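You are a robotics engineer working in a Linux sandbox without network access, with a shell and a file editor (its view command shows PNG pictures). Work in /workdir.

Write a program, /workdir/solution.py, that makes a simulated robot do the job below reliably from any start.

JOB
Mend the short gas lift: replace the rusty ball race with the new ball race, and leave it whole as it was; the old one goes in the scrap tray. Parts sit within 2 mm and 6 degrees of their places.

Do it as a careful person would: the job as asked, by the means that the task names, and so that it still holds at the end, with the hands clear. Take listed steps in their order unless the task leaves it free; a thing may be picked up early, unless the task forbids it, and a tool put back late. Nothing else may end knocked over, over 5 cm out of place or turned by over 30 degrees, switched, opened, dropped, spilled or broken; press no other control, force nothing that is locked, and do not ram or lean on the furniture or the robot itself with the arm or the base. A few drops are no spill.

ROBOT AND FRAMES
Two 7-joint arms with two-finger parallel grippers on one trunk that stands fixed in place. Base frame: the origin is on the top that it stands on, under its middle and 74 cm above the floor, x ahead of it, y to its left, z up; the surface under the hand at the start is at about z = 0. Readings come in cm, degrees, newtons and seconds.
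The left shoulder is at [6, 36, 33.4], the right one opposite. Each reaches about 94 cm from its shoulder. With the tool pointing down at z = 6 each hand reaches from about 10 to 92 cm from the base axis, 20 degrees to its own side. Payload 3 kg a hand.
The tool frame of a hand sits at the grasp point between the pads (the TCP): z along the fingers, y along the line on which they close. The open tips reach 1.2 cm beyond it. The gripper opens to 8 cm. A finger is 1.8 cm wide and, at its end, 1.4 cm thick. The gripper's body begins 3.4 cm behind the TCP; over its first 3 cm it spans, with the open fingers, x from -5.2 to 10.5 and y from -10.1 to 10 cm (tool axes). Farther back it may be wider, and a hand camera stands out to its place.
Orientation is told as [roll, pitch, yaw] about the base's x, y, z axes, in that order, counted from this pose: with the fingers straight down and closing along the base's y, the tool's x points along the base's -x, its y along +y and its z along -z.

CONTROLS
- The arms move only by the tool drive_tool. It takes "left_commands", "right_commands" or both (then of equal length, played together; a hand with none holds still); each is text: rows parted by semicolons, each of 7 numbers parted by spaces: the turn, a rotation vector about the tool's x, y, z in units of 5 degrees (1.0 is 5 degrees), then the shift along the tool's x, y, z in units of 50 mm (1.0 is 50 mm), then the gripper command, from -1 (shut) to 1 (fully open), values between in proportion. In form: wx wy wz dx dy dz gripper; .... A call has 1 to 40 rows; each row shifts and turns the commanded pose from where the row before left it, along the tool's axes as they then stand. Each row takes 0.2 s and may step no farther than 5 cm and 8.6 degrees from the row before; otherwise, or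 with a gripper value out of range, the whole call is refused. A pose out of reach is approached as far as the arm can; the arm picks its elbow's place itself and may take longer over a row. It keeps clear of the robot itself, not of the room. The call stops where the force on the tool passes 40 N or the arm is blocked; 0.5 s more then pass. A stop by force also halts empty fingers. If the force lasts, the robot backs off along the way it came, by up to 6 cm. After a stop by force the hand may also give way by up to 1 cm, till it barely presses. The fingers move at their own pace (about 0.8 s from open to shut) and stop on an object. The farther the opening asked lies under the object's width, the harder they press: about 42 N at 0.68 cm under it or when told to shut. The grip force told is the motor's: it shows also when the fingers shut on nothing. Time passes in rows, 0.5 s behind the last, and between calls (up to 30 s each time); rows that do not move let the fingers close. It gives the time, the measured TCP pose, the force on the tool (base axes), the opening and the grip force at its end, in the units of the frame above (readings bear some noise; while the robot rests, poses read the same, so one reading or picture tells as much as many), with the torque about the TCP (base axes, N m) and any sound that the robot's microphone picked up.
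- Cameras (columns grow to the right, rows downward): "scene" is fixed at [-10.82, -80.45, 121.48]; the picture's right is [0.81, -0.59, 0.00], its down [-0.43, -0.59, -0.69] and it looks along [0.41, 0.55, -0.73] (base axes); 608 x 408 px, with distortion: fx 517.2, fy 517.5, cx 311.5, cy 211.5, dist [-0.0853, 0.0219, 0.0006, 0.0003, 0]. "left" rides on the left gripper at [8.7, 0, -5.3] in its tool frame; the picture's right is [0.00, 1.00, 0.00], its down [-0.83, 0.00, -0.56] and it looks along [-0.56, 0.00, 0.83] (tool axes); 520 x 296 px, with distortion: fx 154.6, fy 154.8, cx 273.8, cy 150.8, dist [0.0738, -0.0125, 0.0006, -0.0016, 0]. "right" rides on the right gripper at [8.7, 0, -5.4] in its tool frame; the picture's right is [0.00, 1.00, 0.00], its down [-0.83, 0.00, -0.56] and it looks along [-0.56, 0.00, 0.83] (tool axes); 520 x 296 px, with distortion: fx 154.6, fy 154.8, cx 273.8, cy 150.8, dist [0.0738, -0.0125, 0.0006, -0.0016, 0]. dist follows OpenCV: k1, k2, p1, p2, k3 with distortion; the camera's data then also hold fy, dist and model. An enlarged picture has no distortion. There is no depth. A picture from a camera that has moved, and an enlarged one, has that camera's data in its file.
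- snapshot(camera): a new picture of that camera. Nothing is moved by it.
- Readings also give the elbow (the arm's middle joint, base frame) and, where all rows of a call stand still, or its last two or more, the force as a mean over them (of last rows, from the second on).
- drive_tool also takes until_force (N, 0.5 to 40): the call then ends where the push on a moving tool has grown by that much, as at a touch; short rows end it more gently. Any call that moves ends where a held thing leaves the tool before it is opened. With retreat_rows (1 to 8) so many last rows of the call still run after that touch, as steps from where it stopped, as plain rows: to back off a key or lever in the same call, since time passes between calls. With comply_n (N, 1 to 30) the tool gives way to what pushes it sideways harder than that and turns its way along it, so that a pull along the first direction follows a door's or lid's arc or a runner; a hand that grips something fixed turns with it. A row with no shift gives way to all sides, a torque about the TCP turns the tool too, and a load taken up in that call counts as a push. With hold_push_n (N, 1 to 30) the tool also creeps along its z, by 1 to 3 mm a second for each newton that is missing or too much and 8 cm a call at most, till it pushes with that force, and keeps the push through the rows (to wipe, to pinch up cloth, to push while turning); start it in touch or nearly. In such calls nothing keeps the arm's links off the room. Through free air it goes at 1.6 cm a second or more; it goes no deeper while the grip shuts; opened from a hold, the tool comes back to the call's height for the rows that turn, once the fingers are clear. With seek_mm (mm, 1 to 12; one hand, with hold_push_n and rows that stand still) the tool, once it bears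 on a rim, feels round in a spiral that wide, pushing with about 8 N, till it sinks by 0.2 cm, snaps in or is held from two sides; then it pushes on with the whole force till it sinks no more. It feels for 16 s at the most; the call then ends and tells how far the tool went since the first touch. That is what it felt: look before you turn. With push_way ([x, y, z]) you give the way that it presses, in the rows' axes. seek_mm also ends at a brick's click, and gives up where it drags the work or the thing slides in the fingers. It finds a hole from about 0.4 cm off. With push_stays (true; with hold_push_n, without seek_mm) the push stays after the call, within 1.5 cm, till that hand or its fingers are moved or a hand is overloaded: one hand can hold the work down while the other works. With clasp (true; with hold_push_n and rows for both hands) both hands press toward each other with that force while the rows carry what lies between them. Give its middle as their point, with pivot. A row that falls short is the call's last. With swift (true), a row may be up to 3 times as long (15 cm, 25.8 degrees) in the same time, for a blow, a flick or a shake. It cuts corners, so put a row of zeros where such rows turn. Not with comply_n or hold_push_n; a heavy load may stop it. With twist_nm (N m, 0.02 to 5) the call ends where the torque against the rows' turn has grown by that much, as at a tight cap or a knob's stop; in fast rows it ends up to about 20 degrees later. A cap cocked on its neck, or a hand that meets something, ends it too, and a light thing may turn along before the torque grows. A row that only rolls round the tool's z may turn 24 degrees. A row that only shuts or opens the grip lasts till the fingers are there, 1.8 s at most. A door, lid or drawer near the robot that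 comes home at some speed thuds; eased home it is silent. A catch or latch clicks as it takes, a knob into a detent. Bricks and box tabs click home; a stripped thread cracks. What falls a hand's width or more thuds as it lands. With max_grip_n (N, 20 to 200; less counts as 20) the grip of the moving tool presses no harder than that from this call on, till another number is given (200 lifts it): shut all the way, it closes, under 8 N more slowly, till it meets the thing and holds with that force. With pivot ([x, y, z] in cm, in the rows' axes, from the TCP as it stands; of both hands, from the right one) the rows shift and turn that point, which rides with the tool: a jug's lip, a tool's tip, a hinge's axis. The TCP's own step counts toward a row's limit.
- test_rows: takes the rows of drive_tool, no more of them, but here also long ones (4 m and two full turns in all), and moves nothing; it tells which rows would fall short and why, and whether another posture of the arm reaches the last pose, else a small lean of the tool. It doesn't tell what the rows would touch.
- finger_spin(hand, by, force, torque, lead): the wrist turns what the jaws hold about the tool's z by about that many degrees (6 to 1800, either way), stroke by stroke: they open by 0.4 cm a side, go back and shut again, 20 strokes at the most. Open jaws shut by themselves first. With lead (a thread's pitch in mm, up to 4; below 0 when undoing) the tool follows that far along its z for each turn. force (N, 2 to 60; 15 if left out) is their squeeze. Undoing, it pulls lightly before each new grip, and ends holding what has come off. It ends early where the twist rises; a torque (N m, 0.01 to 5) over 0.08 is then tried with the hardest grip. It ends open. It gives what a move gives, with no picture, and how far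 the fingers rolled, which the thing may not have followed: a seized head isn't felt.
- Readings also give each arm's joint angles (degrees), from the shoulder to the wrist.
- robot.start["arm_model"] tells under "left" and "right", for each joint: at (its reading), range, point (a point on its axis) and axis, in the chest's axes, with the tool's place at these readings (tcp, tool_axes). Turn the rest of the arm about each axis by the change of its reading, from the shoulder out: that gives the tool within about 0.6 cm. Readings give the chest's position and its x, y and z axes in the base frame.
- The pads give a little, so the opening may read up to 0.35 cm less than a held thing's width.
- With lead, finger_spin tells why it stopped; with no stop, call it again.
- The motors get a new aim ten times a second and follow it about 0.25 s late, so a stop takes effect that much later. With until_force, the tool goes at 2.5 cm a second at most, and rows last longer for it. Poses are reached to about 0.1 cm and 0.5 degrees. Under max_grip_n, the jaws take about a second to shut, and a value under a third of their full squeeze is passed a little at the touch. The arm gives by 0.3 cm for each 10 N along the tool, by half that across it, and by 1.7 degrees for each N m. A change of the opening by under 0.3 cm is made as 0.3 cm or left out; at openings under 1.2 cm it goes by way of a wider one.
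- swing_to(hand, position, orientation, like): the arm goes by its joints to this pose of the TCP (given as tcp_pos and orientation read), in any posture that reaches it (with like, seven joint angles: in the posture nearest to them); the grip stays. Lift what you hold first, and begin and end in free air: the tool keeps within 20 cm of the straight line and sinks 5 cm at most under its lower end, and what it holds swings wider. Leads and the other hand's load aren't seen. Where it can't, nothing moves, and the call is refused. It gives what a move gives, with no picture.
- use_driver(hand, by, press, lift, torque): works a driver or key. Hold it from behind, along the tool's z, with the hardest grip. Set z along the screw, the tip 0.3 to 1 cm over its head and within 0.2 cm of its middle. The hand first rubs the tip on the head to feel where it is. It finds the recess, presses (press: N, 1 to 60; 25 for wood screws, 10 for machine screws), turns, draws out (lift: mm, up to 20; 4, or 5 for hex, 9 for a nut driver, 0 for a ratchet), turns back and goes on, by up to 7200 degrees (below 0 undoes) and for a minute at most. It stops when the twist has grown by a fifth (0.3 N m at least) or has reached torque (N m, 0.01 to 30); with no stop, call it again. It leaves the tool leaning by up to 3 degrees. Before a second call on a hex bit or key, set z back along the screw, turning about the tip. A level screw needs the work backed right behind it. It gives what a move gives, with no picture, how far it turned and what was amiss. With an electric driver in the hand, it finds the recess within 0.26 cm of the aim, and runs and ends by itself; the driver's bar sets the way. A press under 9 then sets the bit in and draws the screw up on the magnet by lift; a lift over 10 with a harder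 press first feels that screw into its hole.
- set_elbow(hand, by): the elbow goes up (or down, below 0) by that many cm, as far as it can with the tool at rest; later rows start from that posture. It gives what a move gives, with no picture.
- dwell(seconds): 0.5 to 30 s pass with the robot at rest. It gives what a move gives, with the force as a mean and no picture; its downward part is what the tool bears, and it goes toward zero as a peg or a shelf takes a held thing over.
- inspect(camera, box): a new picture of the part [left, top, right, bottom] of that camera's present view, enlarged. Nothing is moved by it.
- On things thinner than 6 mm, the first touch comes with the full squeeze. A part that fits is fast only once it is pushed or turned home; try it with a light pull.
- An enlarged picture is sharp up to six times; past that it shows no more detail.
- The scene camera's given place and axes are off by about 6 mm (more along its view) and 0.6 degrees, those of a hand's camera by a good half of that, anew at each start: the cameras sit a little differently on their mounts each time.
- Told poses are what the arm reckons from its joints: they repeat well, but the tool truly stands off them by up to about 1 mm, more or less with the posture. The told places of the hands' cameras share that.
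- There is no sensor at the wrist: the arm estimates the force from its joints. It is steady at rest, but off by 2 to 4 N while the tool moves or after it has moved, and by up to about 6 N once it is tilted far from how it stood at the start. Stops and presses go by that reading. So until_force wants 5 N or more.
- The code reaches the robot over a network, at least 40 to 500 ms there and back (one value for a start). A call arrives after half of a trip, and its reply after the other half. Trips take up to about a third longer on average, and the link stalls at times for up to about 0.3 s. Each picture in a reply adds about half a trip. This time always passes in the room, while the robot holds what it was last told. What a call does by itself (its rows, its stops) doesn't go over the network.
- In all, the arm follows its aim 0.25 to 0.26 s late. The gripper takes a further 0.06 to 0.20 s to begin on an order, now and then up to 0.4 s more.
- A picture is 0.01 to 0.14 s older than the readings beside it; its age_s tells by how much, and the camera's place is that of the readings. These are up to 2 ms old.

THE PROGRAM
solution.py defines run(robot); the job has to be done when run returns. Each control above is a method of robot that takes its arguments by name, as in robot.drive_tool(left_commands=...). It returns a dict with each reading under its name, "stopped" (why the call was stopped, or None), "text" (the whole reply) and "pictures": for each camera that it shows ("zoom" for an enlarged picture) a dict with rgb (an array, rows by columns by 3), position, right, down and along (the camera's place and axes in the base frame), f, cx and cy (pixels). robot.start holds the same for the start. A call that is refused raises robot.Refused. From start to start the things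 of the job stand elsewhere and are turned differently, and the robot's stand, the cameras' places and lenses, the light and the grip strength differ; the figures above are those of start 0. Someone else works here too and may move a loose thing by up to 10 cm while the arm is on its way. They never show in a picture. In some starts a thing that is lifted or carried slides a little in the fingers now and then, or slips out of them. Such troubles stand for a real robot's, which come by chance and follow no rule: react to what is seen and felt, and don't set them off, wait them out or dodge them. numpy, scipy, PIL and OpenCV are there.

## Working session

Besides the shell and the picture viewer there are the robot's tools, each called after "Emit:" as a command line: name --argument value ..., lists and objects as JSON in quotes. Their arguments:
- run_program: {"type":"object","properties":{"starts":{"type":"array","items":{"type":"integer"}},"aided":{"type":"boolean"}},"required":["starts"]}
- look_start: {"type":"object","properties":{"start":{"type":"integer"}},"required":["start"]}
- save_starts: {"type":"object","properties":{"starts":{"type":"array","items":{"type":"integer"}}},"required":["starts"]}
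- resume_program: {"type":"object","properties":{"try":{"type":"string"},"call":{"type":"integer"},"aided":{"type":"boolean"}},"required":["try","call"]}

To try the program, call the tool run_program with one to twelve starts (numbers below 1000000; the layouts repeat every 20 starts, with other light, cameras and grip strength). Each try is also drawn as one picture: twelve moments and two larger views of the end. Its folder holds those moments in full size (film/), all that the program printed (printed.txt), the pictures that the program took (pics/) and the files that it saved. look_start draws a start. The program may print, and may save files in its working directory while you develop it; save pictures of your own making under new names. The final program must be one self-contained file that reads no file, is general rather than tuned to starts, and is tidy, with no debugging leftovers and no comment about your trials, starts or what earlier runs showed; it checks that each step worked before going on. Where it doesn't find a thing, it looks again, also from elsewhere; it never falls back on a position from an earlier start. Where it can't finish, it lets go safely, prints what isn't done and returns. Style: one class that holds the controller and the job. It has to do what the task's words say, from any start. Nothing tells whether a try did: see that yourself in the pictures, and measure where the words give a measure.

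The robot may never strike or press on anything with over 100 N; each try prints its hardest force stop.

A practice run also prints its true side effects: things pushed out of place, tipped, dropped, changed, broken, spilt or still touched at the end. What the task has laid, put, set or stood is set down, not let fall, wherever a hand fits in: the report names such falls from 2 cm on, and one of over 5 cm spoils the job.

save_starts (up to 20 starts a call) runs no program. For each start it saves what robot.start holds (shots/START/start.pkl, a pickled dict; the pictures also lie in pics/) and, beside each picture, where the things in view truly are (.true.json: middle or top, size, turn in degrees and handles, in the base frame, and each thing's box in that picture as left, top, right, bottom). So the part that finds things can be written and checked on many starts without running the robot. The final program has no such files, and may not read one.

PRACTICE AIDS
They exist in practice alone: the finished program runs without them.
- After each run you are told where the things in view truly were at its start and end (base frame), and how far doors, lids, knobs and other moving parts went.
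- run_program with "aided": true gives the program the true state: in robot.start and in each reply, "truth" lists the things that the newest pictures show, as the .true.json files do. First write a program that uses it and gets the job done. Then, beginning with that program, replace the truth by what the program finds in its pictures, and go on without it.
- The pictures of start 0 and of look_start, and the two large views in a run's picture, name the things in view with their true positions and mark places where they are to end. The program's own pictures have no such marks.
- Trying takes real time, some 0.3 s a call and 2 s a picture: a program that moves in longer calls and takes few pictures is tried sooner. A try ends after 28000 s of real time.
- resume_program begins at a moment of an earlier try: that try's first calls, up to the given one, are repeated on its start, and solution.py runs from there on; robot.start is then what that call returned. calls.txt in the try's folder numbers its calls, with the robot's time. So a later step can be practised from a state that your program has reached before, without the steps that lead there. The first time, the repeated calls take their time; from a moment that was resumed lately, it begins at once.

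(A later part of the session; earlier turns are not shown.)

View /workdir/v/m.png

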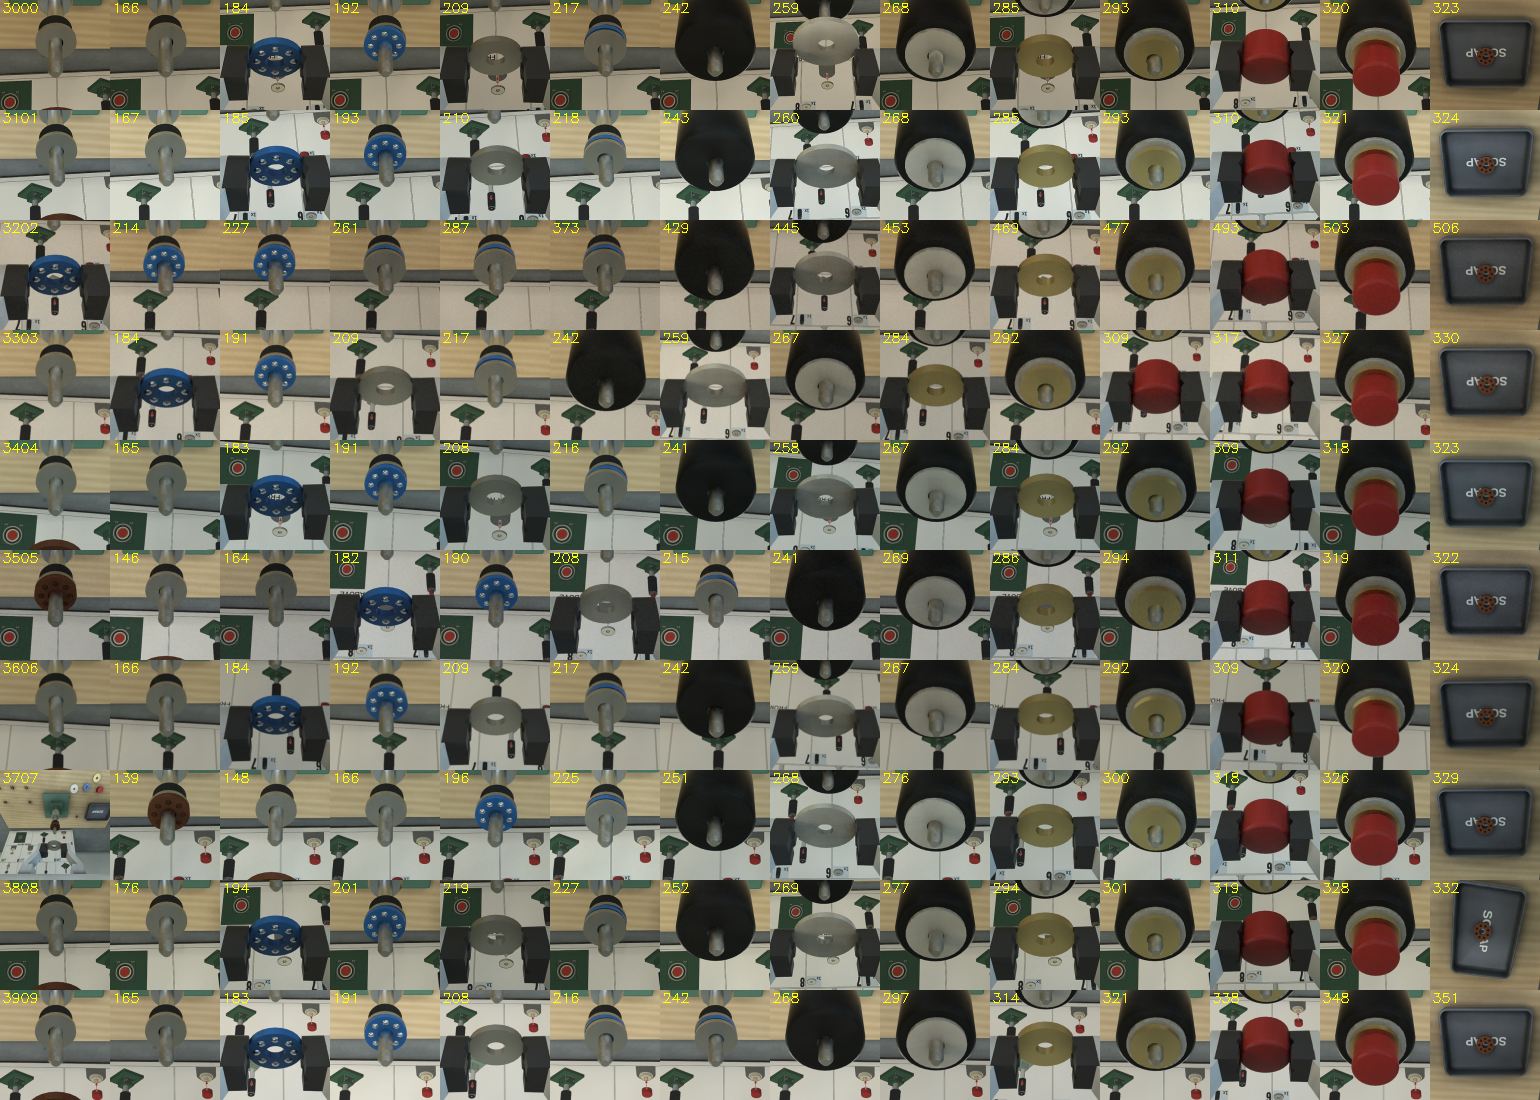

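```bash
cd /workdir && sed -n 150,330p runs/051_start3000/calls.txt | paste - - - -; ls runs/051_start3000/film; sed -n 297,600p solution.py
```

```text
150 212.0 s drive_tool	151 213.2 s drive_tool	152 214.4 s drive_tool	153 216.6 s drive_tool
154 218.4 s swing_to	155 218.5 s inspect	156 220.1 s drive_tool	157 223.6 s drive_tool
158 224.7 s drive_tool	159 226.1 s drive_tool	160 227.3 s drive_tool	161 228.1 s drive_tool
162 228.2 s inspect	163 230.3 s swing_to	164 230.4 s inspect	165 230.6 s inspect
166 231.6 s drive_tool	167 238.4 s drive_tool	168 238.5 s inspect	169 241.9 s drive_tool
170 242.0 s inspect	171 243.2 s drive_tool	172 244.8 s drive_tool	173 246.0 s drive_tool
174 247.0 s drive_tool	175 248.3 s drive_tool	176 250.6 s drive_tool	177 252.3 s swing_to
178 252.4 s inspect	179 254.0 s drive_tool	180 257.4 s drive_tool	181 258.4 s drive_tool
182 259.9 s drive_tool	183 260.9 s drive_tool	184 261.7 s drive_tool	185 261.8 s inspect
186 264.5 s swing_to	187 264.6 s inspect	188 264.9 s inspect	189 266.0 s drive_tool
190 269.2 s drive_tool	191 269.4 s inspect	192 272.8 s drive_tool	193 272.9 s inspect
194 273.9 s drive_tool	195 276.4 s drive_tool	196 277.7 s drive_tool	197 279.2 s drive_tool
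198 280.4 s drive_tool	199 282.6 s drive_tool	200 285.5 s swing_to	201 285.6 s inspect
202 288.1 s drive_tool	203 294.3 s drive_tool	204 295.3 s drive_tool	205 296.7 s drive_tool
206 297.9 s drive_tool	207 298.8 s drive_tool	208 298.9 s inspect	209 301.5 s swing_to
210 301.7 s inspect	211 302.0 s inspect	212 303.1 s drive_tool	213 310.0 s drive_tool
214 310.1 s inspect	215 313.4 s drive_tool	216 313.5 s inspect	217 314.7 s drive_tool
218 316.3 s drive_tool	219 317.5 s drive_tool	220 318.7 s drive_tool	221 319.9 s drive_tool
222 322.3 s drive_tool	223 324.6 s swing_to	224 324.7 s inspect	225 326.4 s drive_tool
226 329.5 s drive_tool	227 330.7 s drive_tool	228 332.1 s drive_tool	229 333.1 s drive_tool
230 333.9 s drive_tool	231 334.8 s swing_to	232 334.9 s inspect	233 337.7 s swing_to
234 337.8 s inspect	235 338.1 s inspect	236 339.3 s drive_tool	237 346.1 s drive_tool
238 346.2 s inspect	239 349.7 s drive_tool	240 349.9 s inspect	241 351.1 s drive_tool
242 352.7 s drive_tool	243 353.9 s drive_tool	244 355.1 s drive_tool	245 356.4 s drive_tool
246 358.6 s drive_tool	247 360.8 s swing_to	248 360.9 s inspect	249 362.5 s drive_tool
250 365.4 s drive_tool	251 366.4 s drive_tool	252 367.8 s drive_tool	253 368.6 s drive_tool
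254 369.4 s drive_tool	255 369.5 s inspect	256 371.9 s swing_to	257 372.1 s inspect
258 372.3 s inspect	259 373.7 s drive_tool	260 380.5 s drive_tool	261 380.6 s inspect
262 383.8 s drive_tool	263 383.9 s inspect	264 385.1 s drive_tool	265 386.9 s drive_tool
266 388.1 s drive_tool	267 389.2 s drive_tool	268 390.4 s drive_tool	269 392.6 s drive_tool
270 394.6 s swing_to	271 394.7 s inspect	272 396.3 s drive_tool	273 398.5 s drive_tool
274 400.3 s drive_tool	275 402.1 s drive_tool	276 403.8 s drive_tool	277 405.2 s drive_tool
278 406.2 s drive_tool	279 407.0 s drive_tool	280 407.1 s inspect	281 409.5 s swing_to
282 409.6 s inspect	283 409.9 s inspect	284 413.0 s drive_tool	
00_0s.png
01_22s.png
02_41s.png
03_65s.png
04_90s.png
05_116s.png
06_141s.png
07_180s.png
08_228s.png
09_288s.png
10_346s.png
11_413s.png
            length = np.linalg.norm(end - start)
            points.append(np.linspace(start, end, int(length / spacing) + 1))
            tangents.append(np.tile((end - start) / length, (len(points[-1]), 1)))
        return np.concatenate(points), np.concatenate(tangents)

    @staticmethod
    def height(part):
        return part.profile[0][1] + part.profile[-1][1]

    @staticmethod
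    def width(part):
        return 2 * part.profile[0][0]

    def tray_outline(self, centre, lengthwise, eye):
        """Each tray wall's rim or foot, whichever lies outmost from the eye, and points inside."""
        half = np.array([self.width(TRAY) * lengthwise, TRAY_WIDTH * np.cross(UP, lengthwise)]) / 2
        edges = []
        for out, along in (half, -half, half[::-1], -half[::-1]):
            inward = -out / np.linalg.norm(out)
            rim = centre + out + 0.15 * inward + 1.2 * UP
            foot = centre + out + 0.3 * inward - 1.2 * UP
            middle = min(rim, foot, key=lambda point: inward @ (point - eye) / (eye - point)[2])
            edges.append((middle - 0.75 * along, middle + 0.75 * along))
        inside = np.array(list(product((-0.7, -0.2, 0.2, 0.7), (-0.6, -0.4, 0.4, 0.6))))
        return *self.straight_edges(edges, 0.4), centre + inside @ half

    def round_outline(self, part, centre, axis, eye):
        """The edges of a round part that show from the eye, and points inside it."""
        first = np.cross(axis, np.eye(3)[np.abs(axis).argmin()])
        first /= np.linalg.norm(first)
        angles = np.linspace(0, 2 * np.pi, 60, endpoint=False)[:, None]
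        out = np.cos(angles) * first + np.sin(angles) * np.cross(axis, first)
        around = np.cross(axis, out)
        foot = centre - self.height(part) / 2 * axis
        (radius, bottom), (_, top) = part.profile[0], part.profile[-1]
        corners = np.array([(0, bottom), *part.profile, (0, top)], float)
        rings = foot + corners[:, :1, None] * out + corners[:, 1:, None] * axis
        steps = np.diff(corners, axis=0)
        facing = [((rise * out - widening * axis) * (eye - ring)).sum(1)
                  for (widening, rise), ring in zip(steps, rings)]
        edges = []
        for index in range(1, len(steps)):
            below, above = facing[index - 1] > 0, facing[index] > 0
            square = abs(steps[index - 1] @ steps[index]) < 0.1
            shows = (below ^ above) | (below & square & (index in (1, len(steps) - 1)))
            edges.append((rings[index][shows], around[shows]))
            if steps[index, 1] > 0.5:
                wall = rings[index:index + 2]
                for k in np.nonzero(above != np.roll(above, 1))[0]:
                    share = facing[index][k] / (facing[index][k] - facing[index][k - 1])
                    ends = (1 - share) * wall[:, k] + share * wall[:, k - 1]
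                    edges.append(self.straight_edges([ends], radius / 9))
        if part.hole and facing[-1][0] > 0:
            edges.append((foot + top * axis + part.hole * out[::3], around[::3]))
        levels = (0.2, 0.5, 0.9) if top > radius else (1, 1, 1)
        inside = [foot + level * top * axis + share * radius * out[::5]
                  for level, share in zip(levels, (0.5, 0.85, 0.7))]
        return *(np.concatenate(column) for column in zip(*edges)), np.concatenate(inside)

    def shape(self, view, points, tangents, inside):
        """What a picture can show of an outline, with the normals of its edges in the picture."""
        shown = self.in_frame(view, points)
        along = self.project(view, points + 0.01 * tangents) - self.project(view, points)
        normals = along[:, ::-1] * [-1, 1] / (np.linalg.norm(along, axis=1, keepdims=True) + 1e-12)
        return SimpleNamespace(view=view, points=points[shown], normals=normals[shown],
                               inside=inside[self.in_frame(view, inside)])

    def shape_of(self, view, part, centre, axis):
        if part is TRAY:
            return self.shape(view, *self.tray_outline(centre, axis, view.eye))
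        return self.shape(view, *self.round_outline(part, centre, axis, view.eye))

    # -------------------------------------------------------------- fitting

    def likeness(self, shape, colour, shifts):
        """How well a picture's colours and edges agree with a shape at each of many shifts."""
        view, scores = shape.view, np.zeros(len(shifts))
        if len(shape.points) < 20 or len(shape.inside) < 4:
            return scores
        coloured = self.is_colour(view.colours, colour).astype(np.float32)
        nx, ny = shape.normals.T
        slants = np.stack([nx * nx - ny * ny, 2 * nx * ny], 1)
        for batch in np.array_split(np.arange(len(shifts)), len(shifts) // 4000 + 1):
            pixels = self.project(view, shape.inside + shifts[batch, None])
            share = self.sample(coloured, pixels).mean(1)
            batch, share = batch[share > 0.25], share[share > 0.25]
            if len(batch):
                pixels = self.project(view, shape.points + shifts[batch, None])
                scores[batch] = share * (self.sample(view.slants, pixels) * slants).sum(2).mean(1)
        return scores

    def nearest_edges(self, shape, pixels, reach):
        """The best edge within reach across the shape at each pixel, and how clear it is."""
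        offsets = np.arange(-reach - 1, reach + 1.01, 0.5)
        across = pixels[:, None] + offsets[:, None] * shape.normals[:, None]
        xx, xy, yy = cv2.split(self.sample(shape.view.gradients, across))
        nx, ny = shape.normals[:, :1], shape.normals[:, 1:]
        power = np.maximum(xx * nx * nx + 2 * xy * nx * ny + yy * ny * ny, 0)
        strength, offsets = np.sqrt(power), offsets[1:-1]
        before, here, after = strength[:, :-2], strength[:, 1:-1], strength[:, 2:]
        is_edge = (here >= before) & (here > after) & (power > 0.8 * (xx + yy))[:, 1:-1]
        nearness = np.exp(-(offsets / reach) ** 2 / 2)
        clarity = is_edge * here / (here + 4 * shape.view.grain + 0.05) * nearness
        best = np.arange(len(pixels)), clarity.argmax(1)
        bend = np.minimum((before - 2 * here + after)[best], -1e-9)
        summit = 0.25 * (before - after)[best] / bend
        offset = offsets[best[1]] + np.clip(summit, -0.5, 0.5)
        return pixels + offset[:, None] * shape.normals, clarity[best]

    def align(self, shapes, pivot, shift, stiffness, reaches):
        """Shifts and turns shapes together onto the edges in their pictures.

        Gives the turn about the pivot, the shift and the share of the edges that were met.
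        """
        def pixels(shape, change):
            turn = Rotation.from_rotvec(change[3:], degrees=True)
            return self.project(shape.view, pivot + turn.apply(shape.points - pivot) + change[:3])

        def misses(change):
            return np.concatenate([((pixels(shape, change) - edges) * shape.normals).sum(1)
                                   for shape, (edges, _) in zip(shapes, seen)])

        def error(change):
            miss = np.sqrt(clarity) * misses(change) * 3 / reach
            softened = np.sign(miss) * np.sqrt(np.log1p(miss * miss)) * reach / 3
            return np.r_[softened, stiffness * (change - start)]

        change = start = np.r_[shift, 0, 0, 0]
        for reach in reaches:
            seen = [self.nearest_edges(shape, pixels(shape, change), reach) for shape in shapes]
            clarity = np.concatenate([clear for _, clear in seen])
            change = least_squares(error, change, max_nfev=25).x
        met = np.mean((np.abs(misses(change)) < 1.2) & (clarity > 0.2))
        return Rotation.from_rotvec(change[3:], degrees=True).as_matrix(), change[:3], met

    def match(self, view, part, guesses, span, rise):
        """The (score, centre, axis) that suit a picture, best first.

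        They lie within `span` sideways and `rise` upward of the guessed (centre, axis) pairs.
        """
        matches = []
        others = [pose.centre for other, pose in self.places.items()
                  if part is not TRAY and other not in (part, self.held, TRAY)]
        for centre, axis in guesses:
            sight = centre - view.eye
            step = 2.5 * np.linalg.norm(sight) / view.f
            sizes = (step, step, 2 * step * abs(sight[2]) / self.width(part))
            xs, ys, zs = [size * np.arange(-int(extent / size + 0.5), int(extent / size + 0.5) + 1)
                          for extent, size in zip((*np.broadcast_to(span, 2), rise), sizes)]
            shape = self.shape_of(view, part, centre, axis)
            sideways = np.stack(np.meshgrid(xs, ys, 0), -1).reshape(-1, 3)
            for z in zs:
                shifts = sideways + z * sight / sight[2]
                scores = self.likeness(shape, part.colour, shifts)
                for taken in others:
                    scores[np.linalg.norm(centre + shifts - taken, axis=1) < 1.6] = 0
                matches.append((scores.max(), centre + shifts[scores.argmax()], axis))
        return sorted(matches, key=lambda match: -match[0])

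    def settle(self, view, part, centre, axis, stiffness, reaches):
        """A part's centre and axis once its outline is aligned, and the share of edges met."""
        shape = self.shape_of(view, part, centre, axis)
        if len(shape.points) < 20:
            return centre, axis, 0
        turn, shift, met = self.align([shape], centre, np.zeros(3), stiffness, reaches)
        return centre + shift, turn @ axis, met

    def fit(self, view, part, guesses, span, rise, loose=False):
        """The pose of a part near one of the guesses, or None; a loose part's axis is fitted too.

        Its merit is its likeness plus the share of its edges that were met.
        """
        best, stiffness = None, np.r_[0, 0, 1 / rise, [0.3 if loose else 100] * 3]
        matches = [(centre, axis) for score, centre, axis
                   in self.match(view, part, guesses, span, rise) if score > 0.15]
        starts = matches[:3] + guesses[:1] if matches else []
        if part is TUBE:  # lying, it looks much the same either way round
            starts += [self.settle(view, part, centre, way * axis, stiffness, (10, 6, 3))[:2]
                       for (centre, axis), way in product(matches[:6], (1, -1))
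                       if abs(axis[2]) < 0.7]
        for start in starts:
            centre, axis, met = self.settle(view, part, *start, stiffness, (6, 3, 2))
            shape = self.shape_of(view, part, centre, axis)
            score = self.likeness(shape, part.colour, np.zeros((1, 3)))[0]
            in_range = min(abs(centre[2] - guess[2]) for guess, _ in guesses) < rise + 0.1
            if in_range and score > 0.2 and score + met > (best.merit if best else 0.85):
                best = SimpleNamespace(centre=centre, axis=axis, merit=score + met)
        return best

    def examine(self, part, guesses, span, rise, loose=False):
        """Fits a part that is in plain view in a new picture of it."""
        centre = guesses[0][0]
        view = self.look(centre, np.hypot(self.width(part), self.height(part)) / 2 + span)
        pose = self.fit(view, part, guesses, span, rise, loose)
        if not loose and not (pose and pose.merit > 1.35):  # a ring may lean on something
            leaning = [(centre, 0.8 * UP + 0.6 * heading) for heading in self.headings(45)]
            other = self.fit(view, part, [(centre, UP), *leaning], span, rise, loose=True)
            pose = other if other and other.merit > 1.5 else pose
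        return pose if pose and pose.merit > (1.1 if part in BULKY else 1.0) else None

    def calibrate(self):
        """Finds how the hand camera really sits from the finger pads, open and shut."""
        shapes = []
        for opening in (0, 8):
            self.set_opening(opening)
            tcp, axes = self.tool_pose()
            jaw = np.array([0, self.readings["left_grip_width"] / 2, 0])
            edges = np.add(PAD_EDGES, jaw)
            inside = np.concatenate([np.linspace(*edge, 8) - [0, 0.12, 0] for edge in edges[:2]])
            for side in (axes, axes * [1, -1, 1]):
                view = self.look(tcp + side @ (jaw + [0.4, 0.4, 0]), 2.2)
                outline = self.straight_edges(tcp + edges @ side.T, 0.045)
                shapes.append(self.shape(view, *outline, tcp + inside @ side.T))
        shifts = np.array(list(product(np.arange(-1.2, 1.21, 0.1), repeat=3)))
        scores = sum(self.likeness(shape, BLACK, shifts) for shape in shapes)
        turn, shift, met = self.align(shapes, view.eye, shifts[scores.argmax()],
                                      np.r_[0, 0, 0, 1.5, 1.5, 1.5], (10, 5, 3, 2))
        if met > 0.55:
            self.mount_turn, self.mount_shift = view.axes @ turn @ view.axes.T, view.axes @ shift
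        return met > 0.55

    # -------------------------------------------------------------- finding

    @staticmethod
    def headings(step, turn=360):
        """Level directions, those nearest to straight ahead first."""
        angles = np.radians(sorted(np.arange(-turn / 2, turn / 2, step), key=abs))
        return [np.array([np.cos(angle), np.sin(angle), 0]) for angle in angles]

    def rests(self, part, point, tilts=(0,)):
        """The (centre, axis) of each way in which a thing may rest on a point."""
        half, radius = self.height(part) / 2, self.width(part) / 2
        if part is TRAY:
            return [(point + half * UP, heading) for heading in self.headings(7.5, 180)]
        if part is not TUBE:
            return [(point + half * UP, UP)]
        lying = [np.cos(tilt) * heading + np.sin(tilt) * UP
                 for tilt, heading in product(np.radians(tilts), self.headings(10))]
        return ([(point + half * UP, axis) for axis in (UP, -UP)]
                + [(point + (radius + half * abs(axis[2])) * UP, axis) for axis in lying])

    def spot(self, part, level, rise):
        """Looks for a thing that rests at about this level anywhere under the hand."""
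        point, tried = np.r_[self.aim[:2] + [2, 0], level], []
        view, rests = self.look(point, 13), self.rests(part, point)[::2]
        for score, centre, _ in self.match(view, part, rests, (12, 20), rise):
            elsewhere = all(np.linalg.norm(centre - old) > 5 for old in tried)
            if score > 0.1 and len(tried) < 3 and elsewhere:
                tried.append(centre)
                guesses = self.rests(part, np.r_[centre[:2], level], (0, 16, -16))
                pose = self.examine(part, guesses, 2, rise + 1, part in BULKY)
                if pose:
                    return pose
        return None

    def find(self, part):
        """Looks for a loose thing where it was last seen, then all over the bench."""
        lookouts = LOOKOUTS
        if part in self.places:
            last = self.places[part].centre[:2]
            if self.travel(last) and self.still_there(part):
                return self.places[part]
            lookouts = [last - [2, 0], *LOOKOUTS[np.linalg.norm(LOOKOUTS - last, axis=1).argsort()]]
        for lookout in lookouts:
            pose = self.travel(lookout) and self.spot(part, self.rod_tip[2] - LIFT_HEIGHT, 1)
            if pose:
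                self.places[part] = pose
                return pose
        raise RuntimeError(f"the {part.name} was not found")

    def find_lift(self):
        """Finds the rod's tip by the red cap on it, from one lookout after another."""
        calibrated = False
        for lookout in LOOKOUTS:
            if self.swing(np.r_[lookout, LOOKOUT_HEIGHT]):
                calibrated = calibrated or self.calibrate()
                cap = calibrated and self.spot(CAP, LIFT_HEIGHT, 3)
                if cap:
                    self.rod_tip = cap.centre - (CAP.seat + self.height(CAP) / 2) * UP
                    return
        raise RuntimeError("the gas lift was not found")

    def seated(self, part):
        """The centre of a part that is in its place on the rod."""
        return self.rod_tip + (part.seat + self.height(part) / 2) * UP

    def top_part(self, stack):
        """How many of these parts a look shows to be on the rod, and the pose of the uppermost."""
        tolerance = 0.3 if self.rod_sightings else 1.2
        view = self.look(self.rod_tip - 1.5 * UP, 2.8 + tolerance)
        best, best_merit = (0, None), 0
        for count, part in enumerate(stack, 1):
            pose = self.fit(view, part, [(self.seated(part), UP)], tolerance, tolerance)
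            if pose and np.linalg.norm(pose.centre - self.seated(part)) < 1.6 * tolerance:
                merit = pose.merit - 0.5 * (part is TUBE)  # the tube shows under other parts too
                if merit > best_merit:
                    best, best_merit = (count, pose), merit
        return best

    def read_stack(self, stack):
        """Goes over the lift and tells which part of this stack is uppermost, and its pose."""
        off_rod = [index for index, part in enumerate(stack) if part in self.places]
        expected = min(off_rod, default=len(stack))
        count, pose = 0, None
```

```bash
cd /workdir && sed -n 600,885p solution.py; ls *.py
```

```text
        count, pose = 0, None
        for attempt, offset in enumerate(((0, 0, 0), (0, 0, 0), (-2, 2, 0), (2, -2, 0))):
            if attempt == 1:
                self.sweep_rod()
            self.travel(self.rod_tip + offset)
            count, pose = max((count, pose), self.top_part(stack), key=lambda sighting: sighting[0])
            if count >= expected:
                break
        if not count:
            raise RuntimeError("the parts on the rod could not be made out")
        self.places.pop(stack[count - 1], None)
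        return stack[count - 1], pose

    # ------------------------------------------------------------ the bench

    def survey(self, target=None):
        """Maps the heights of the bench from one wide picture, leaving out the target thing."""
        view, level = self.look(), self.rod_tip[2] - LIFT_HEIGHT
        cells = np.dstack([BENCH, np.full(BENCH.shape[:2], level)])
        pixels = self.project(view, cells)
        seen = self.in_frame(view, cells) & (pixels[..., 1] < view.middle[1] + 0.3 * view.f)
        colours = self.sample(view.colours, pixels)
        near = BENCH[..., 0] < self.rod_tip[0] + BOARD_AHEAD
        board, on_board = self.map_board(colours, seen & near)
        on_table, walls = self.map_table(colours, seen & ~board)
        if target:
            reach = np.hypot(self.width(target), self.height(target)) / 2 + 0.6
            seen &= self.distances(self.places[target].centre) > reach
        things = seen & np.where(board, on_board, on_table)
        heights = 2 * things * cv2.dilate(self.depth_in(things), np.ones((5, 5)))  # as high as wide
        self.floor = np.where(seen, level * board, np.nan)
        self.relief = np.maximum(np.where(board, level + np.minimum(heights, 2.1), heights), walls)
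        if target is not TRAY:
            self.map_tray(self.places[TRAY], level)
        self.map_tower(self.rod_tip, CLAMP_RADIUS, level + CLAMP_HEIGHT)
        self.map_tower(self.rod_tip, 2 if TUBE in self.places else 2.9, self.rod_tip[2] + 2)
        for part, pose in self.places.items():
            if part not in (target, self.held, TRAY):
                margin = 1.2 if part is TUBE else 0.3
                top = pose.centre[2] + self.height(part) / 2
                self.map_tower(pose.centre, self.width(part) / 2 + margin, top + margin)

    def map_board(self, colours, seen):
        """The cells that the kit's board covers, and those where it is not bare."""
        board = np.zeros(seen.shape, np.uint8)
        wood = seen & self.is_colour(colours, WOOD) & (colours[..., 1] - colours[..., 2] > 0.25)
        if wood.sum() < 300:
            return board > 0, seen
        brightness, red, blue = cv2.split(colours - np.median(colours[wood], axis=0))
        bare = seen & (np.abs(red - blue) < 0.13) & (brightness > -0.7)
        _, labels, stats, _ = cv2.connectedComponentsWithStats(bare.astype(np.uint8))
        areas = stats[1:, cv2.CC_STAT_AREA]
        pieces = np.isin(labels, 1 + np.nonzero(areas > 0.2 * areas.max())[0])
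        cv2.fillConvexPoly(board, cv2.convexHull(cv2.findNonZero(pieces.astype(np.uint8))), 1)
        return board > 0, ~bare

    def map_table(self, colours, seen):
        """The cells where the dark table is not bare, and the heights of walls and leaflet."""
        darker = seen & (colours[..., 0] < np.median(colours[seen][:, 0]))
        contrast = colours - np.median(colours[darker], axis=0)
        things = seen & np.any(np.abs(contrast) > (0.7, 0.2, 0.2), axis=-1)
        bright = seen & (contrast[..., 0] > 0.33)
        bright_behind, seen_behind = (mask[::-1].cumsum(0)[::-1] for mask in (bright, seen))
        upright = np.uint8(bright & (bright_behind > 0.25 * seen_behind) & (BENCH[..., 0] > 20))
        upright = cv2.morphologyEx(upright, cv2.MORPH_OPEN, np.ones((3, 9), np.uint8))
        upright = cv2.morphologyEx(upright, cv2.MORPH_CLOSE, np.ones((1, 21), np.uint8))
        slopes = np.where((BENCH > OPEN_SPACE + 12).any(axis=-1), 50, 1.4)  # the leaflet leans back
        return things, CELL * np.cumsum(slopes * np.maximum.accumulate(upright), axis=0)

    def map_tray(self, pose, level):
        """Enters the tray's rim and floor in the map."""
        axes = np.column_stack([pose.axis, np.cross(UP, pose.axis)])
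        offsets = (BENCH - pose.centre[:2]) @ axes[:2]
        outside = np.max(np.abs(offsets) - np.array([self.width(TRAY), TRAY_WIDTH]) / 2, axis=-1)
        self.relief[outside < 0.3] = level + self.height(TRAY) + 0.5
        self.relief[outside < -0.7] = level + TRAY_FLOOR

    def map_tower(self, centre, radius, top):
        """Enters an upright round thing in the map."""
        near = self.distances(centre) < radius
        self.relief[near] = np.maximum(self.relief[near], top)

    @staticmethod
    def depth_in(mask):
        """How far each cell of the map lies inside a mask."""
        return CELL * cv2.distanceTransform(mask.astype(np.uint8), cv2.DIST_L2, 5)

    @staticmethod
    def distances(point):
        """How far each cell of the map lies from a point."""
        return np.linalg.norm(BENCH - point[:2], axis=-1)

    def sunk(self, points):
        """How far, in all, points lie under the heights of the map; infinite if one lies deep."""
        cells = np.rint((points[:, :2] - BENCH[0, 0]) / CELL).astype(int)
        heights = self.relief[tuple(np.clip(cells, 0, np.array(self.relief.shape) - 1).T)]
        depths = np.maximum(heights - points[:, 2] - 0.5, 0)
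        return depths.sum() if depths.max() < 3 else np.inf

    def crowding(self, position, axes, opening, limit=np.inf):
        """How far hand and wrist would run into things at a pose; infinite if it cannot be used."""
        fingers = [(x * FINGER_WIDTH, side * (opening / 2 + y), z)
                   for x, side, (y, z) in product((-0.5, 0.5), (1, -1), FINGER_OUTLINE)]
        overlap = self.sunk(position + np.r_[HAND_BODY, fingers] @ axes.T)
        failed = any(np.linalg.norm(position - place) < 2 and np.abs(axes - turned).max() < 0.4
                     for place, turned in self.failed_poses)
        if failed or overlap >= limit:
            return np.inf
        for height in np.linspace(self.travel_height(axes), position[2], 3):
            angles = self.posture(np.r_[position[:2], height], axes)
            if angles is None:
                return np.inf
        joints = self.arm_pose(angles)[2]
        (elbow, _), (wrist, hinge) = joints[3], joints[5]
        balls = np.array([position - 26 * axes[:, 2], wrist, wrist + 7 * hinge,
                          (2 * wrist + elbow) / 3 + 4 * hinge])
        under = np.array([(x, y, -np.sqrt(37 - x * x - y * y))
                          for x, y in product(range(-6, 7, 2), repeat=2) if x * x + y * y < 37])
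        straight_wrist = angles[5] < (2 if abs(angles[4]) < 10 else 15)  # it feels force badly
        return overlap + self.sunk((balls[:, None] + under).reshape(-1, 3)) + straight_wrist

    def roomiest(self, point, poses, opening, least=np.inf):
        """The first of these (axes, TCP from the point) with most room; None if none will do."""
        best = None
        for pose in poses:
            crowding = self.crowding(point + pose[1], pose[0], opening, least)
            if crowding < least:
                best, least = pose, crowding
        return best

    def free_place(self, radius, near, options, keep_off=()):
        """The bare spot nearest to `near`, best on the board, where one of the options has room.

        An option is a list of hand poses, each the tool's axes and the TCP from the spot.
        Gives the spot and the option's first pose.
        """
        room = sum(self.depth_in((self.floor == level) & (self.relief == self.floor))
                   for level in (0, np.nanmax(self.floor)))
        cost = self.distances(near) + 25 * (self.floor == 0)
        arms = self.robot.start["arm_model"]
        left, right = arms["left"]["point"][0], arms["right"]["point"][0]
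        usable = (room > radius) & (self.distances(left) < 72)
        for centre, distance in [(left, 32), (right, 32), *keep_off]:
            usable &= self.distances(centre) > distance
        tried = np.zeros_like(usable)
        for cell in np.argwhere(usable)[np.argsort(cost[usable])]:
            if not tried[tuple(cell)]:
                spot = np.r_[BENCH[tuple(cell)], self.floor[tuple(cell)]]
                tried |= self.distances(spot) < 1.1
                for poses in options:
                    if all(self.crowding(spot + reach, axes, self.width(self.held) + 1.2, 0.1) < 0.1
                           for axes, reach in poses):
                        return spot, poses[0]
        raise RuntimeError(f"there is no room to put the {self.held.name} down")

    # ------------------------------------------------------------- handling

    def holding(self):
        """Whether a part is still between the fingers; a lost one is expected under the hand."""
        if self.held and self.readings["left_grip_width"] < self.width(self.held) - 0.65:
            self.set_opening(0)
            if self.readings["left_grip_width"] < 0.1:
                print(f"The {self.held.name} has slipped out of the fingers.")
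                self.expect(self.held, np.r_[self.aim[:2], self.rod_tip[2] - LIFT_HEIGHT])
                self.held = None
        return self.held is not None

    def expect(self, part, point):
        """Notes that a part should stand on a point."""
        self.places[part] = SimpleNamespace(centre=point + self.height(part) / 2 * UP, axis=UP)

    def release(self, opening):
        self.held = None
        self.set_opening(opening)

    def feel_down(self, target):
        """Goes over a point and gently down to it; gives how far short of it the hand stopped."""
        self.move(np.r_[target[:2], self.aim[2]], speed=4)
        if self.move(target + 0.4 * UP, speed=2.5, guard=8):
            self.move(target, speed=0.7, guard=8)
        return self.tool_pose()[0][2] - target[2]

    def grasp(self, part, target, play=0):
        """Comes down on a part and grips it at the TCP `target`, or at a touch within `play`."""
        if self.feel_down(target - play * UP) > (0.8 if part is TUBE else 0.3) + 1.5 * play:
            return False
        self.set_opening(0)
        if not -0.65 < self.readings["left_grip_width"] - self.width(part) < 0.15:
            self.set_opening(self.width(part) + 1.2)
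            return False
        self.held = part
        return True

    def close_in(self, part, axes, reach, hidden=False):
        """Brings the hand down to just over a loose part, looking at it again on the way.

        False if the hand fell short or the part was not seen, unless that may be hidden.
        """
        gaps = {TUBE: (11, 4.5), TRAY: (11,)}.get(part, (9, 2.5 + self.height(part) / 2))
        return self.travel(self.places[part].centre + reach, axes) and all(
            self.move(self.places[part].centre + reach + gap * UP, guard=10)
            and (self.still_there(part) or hidden) for gap in gaps)

    def pick_up(self, part, axes, reach, opening, hidden=False):
        """Grips a loose part with the TCP at `reach` from its centre; by feel if it is hidden."""
        self.set_opening(opening)
        over = self.close_in(part, axes, reach, hidden)
        target = self.places[part].centre + reach
        if not (over and self.grasp(part, target, 0.4 if hidden else 0)):
            self.failed_poses.append((target, axes))
        return self.held is part

    def set_down(self, target):
        """Lowers the held part until it rests, with the TCP at about `target`, and lets go."""
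        guard = 10 if self.aim_axes[2, 2] > -0.95 else None
        sag = 3.5 if self.held is TUBE else 1.5  # how far it may have slid down in the fingers
        touched = (self.move(target + (sag + 0.5) * UP, guard=guard)
                   and not self.move(target - UP, speed=1, guard=6))
        if not (self.holding() and touched) or self.aim[2] > target[2] + sag:
            return False
        self.release(self.width(self.held) + 1)
        self.move_to_height(self.aim[2] + 4.5, speed=5)
        return True

    def upright_reach(self, part):
        """From under a standing part to the TCP that holds it."""
        return (TIP + (part.grip if part in (TUBE, CAP) else 0.03)) * UP

    def keep_off(self, part):
        """The (centre, distance) pairs that a parked part has to keep to leave the others free."""
        return [(pose.centre, 18 if part is TUBE and other in (TRAY, NEW_RACE, UPPER_WASHER)
                 else (self.width(part) + self.width(other)) / 2 + 2)
                for other, pose in self.places.items() if other is not part]

    def put_away(self, radius, options):
        """Carries the held part to a free spot and sets it down there; False if that failed."""
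        part = self.held
        near = self.rod_tip + (TUBE_PLACE if part is TUBE else RING_PLACE)
        spot, (axes, reach) = self.free_place(radius, near, options, self.keep_off(part))
        if self.travel(spot + reach, axes) and self.holding() and self.set_down(spot + reach):
            self.expect(part, spot)
            return True
        if self.holding():
            self.failed_poses.append((spot + reach, axes))
        return False

    def park(self):
        """Stands the held part on a free spot; False if it is not seen standing there."""
        part = self.held
        for _ in range(4):
            self.travel(self.aim)
            self.survey()
            if self.put_away(self.width(part) / 2 + 0.8, [[(DOWNWARD, self.upright_reach(part))]]):
                return self.still_there(part)
            if not self.held:
                return False
        raise RuntimeError(f"the {part.name} could not be set down")

    def still_there(self, part):
        """Looks whether a thing is about where it was, and notes its exact pose."""
        last, bulky = self.places[part], part in BULKY
        pose = self.examine(part, [(last.centre, last.axis)], 1.5, 2 if bulky else 1, bulky)
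        self.places[part] = pose or last
        return pose is not None

    @staticmethod
    def leaning(side, toward, lean):
        """The tool's axes for coming from a side, leaning toward a way, the camera away from it."""
        cos, sin = np.cos(np.radians(lean)), np.sin(np.radians(lean))
        x, z = sin * side - cos * toward, -cos * side - sin * toward
        return np.column_stack([x, np.cross(z, x), z])

    def top_grips(self, part, lean=0, along=0):
        """The tool's axes, and the TCP from a part's centre, to take it from above at each heading.

        The lowest corners of leaning fingertips meet its middle; else the place `along` them does.
        """
        tips = self.upright_reach(part) - (self.height(part) / 2 + TIP) * UP
        contact = [along - FINGER_WIDTH / 2 * np.sign(lean), 0, TIP]
        turns = [self.leaning(UP, heading, lean) for heading in self.headings(15)]
        return [(axes, tips - axes @ contact, lean) for axes in turns]

    def shift_held(self, radius, grips, next_grips, lift):
        """Sets the held part down by one of the grips, where the next grip will have room too."""
        options = [[(axes, reach + lift * UP) for axes, reach, _ in pair]
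                   for pair in zip(grips, next_grips)]
a1.py
ana.py
chk.py
chk2.py
dbg.py
e1.py
e10.py
e11.py
e12.py
e2.py
e3.py
e4.py
e5.py
e6.py
e7.py
e8.py
e9.py
findcall.py
job.py
job0.py
job_v1.py
job_v2.py
job_v3.py
job_v4.py
job_v5.py
lib.py
merits.py
mont.py
off.py
p5.py
p6.py
probe_jam.py
resume_jam.py
sol_stress3.py
solution.py
st.py
st2.py
st3.py
stress.py
stress2.py
stress3.py
t1.py
t10.py
t11.py
t12.py
t13.py
t14.py
t15.py
t16.py
t17.py
t18.py
t19.py
t2.py
t20.py
t21.py
t22.py
t23.py
t24.py
t25.py
t3.py
t4.py
t5.py
t6.py
t7.py
t8.py
t9.py
tr.py
vis.py
```

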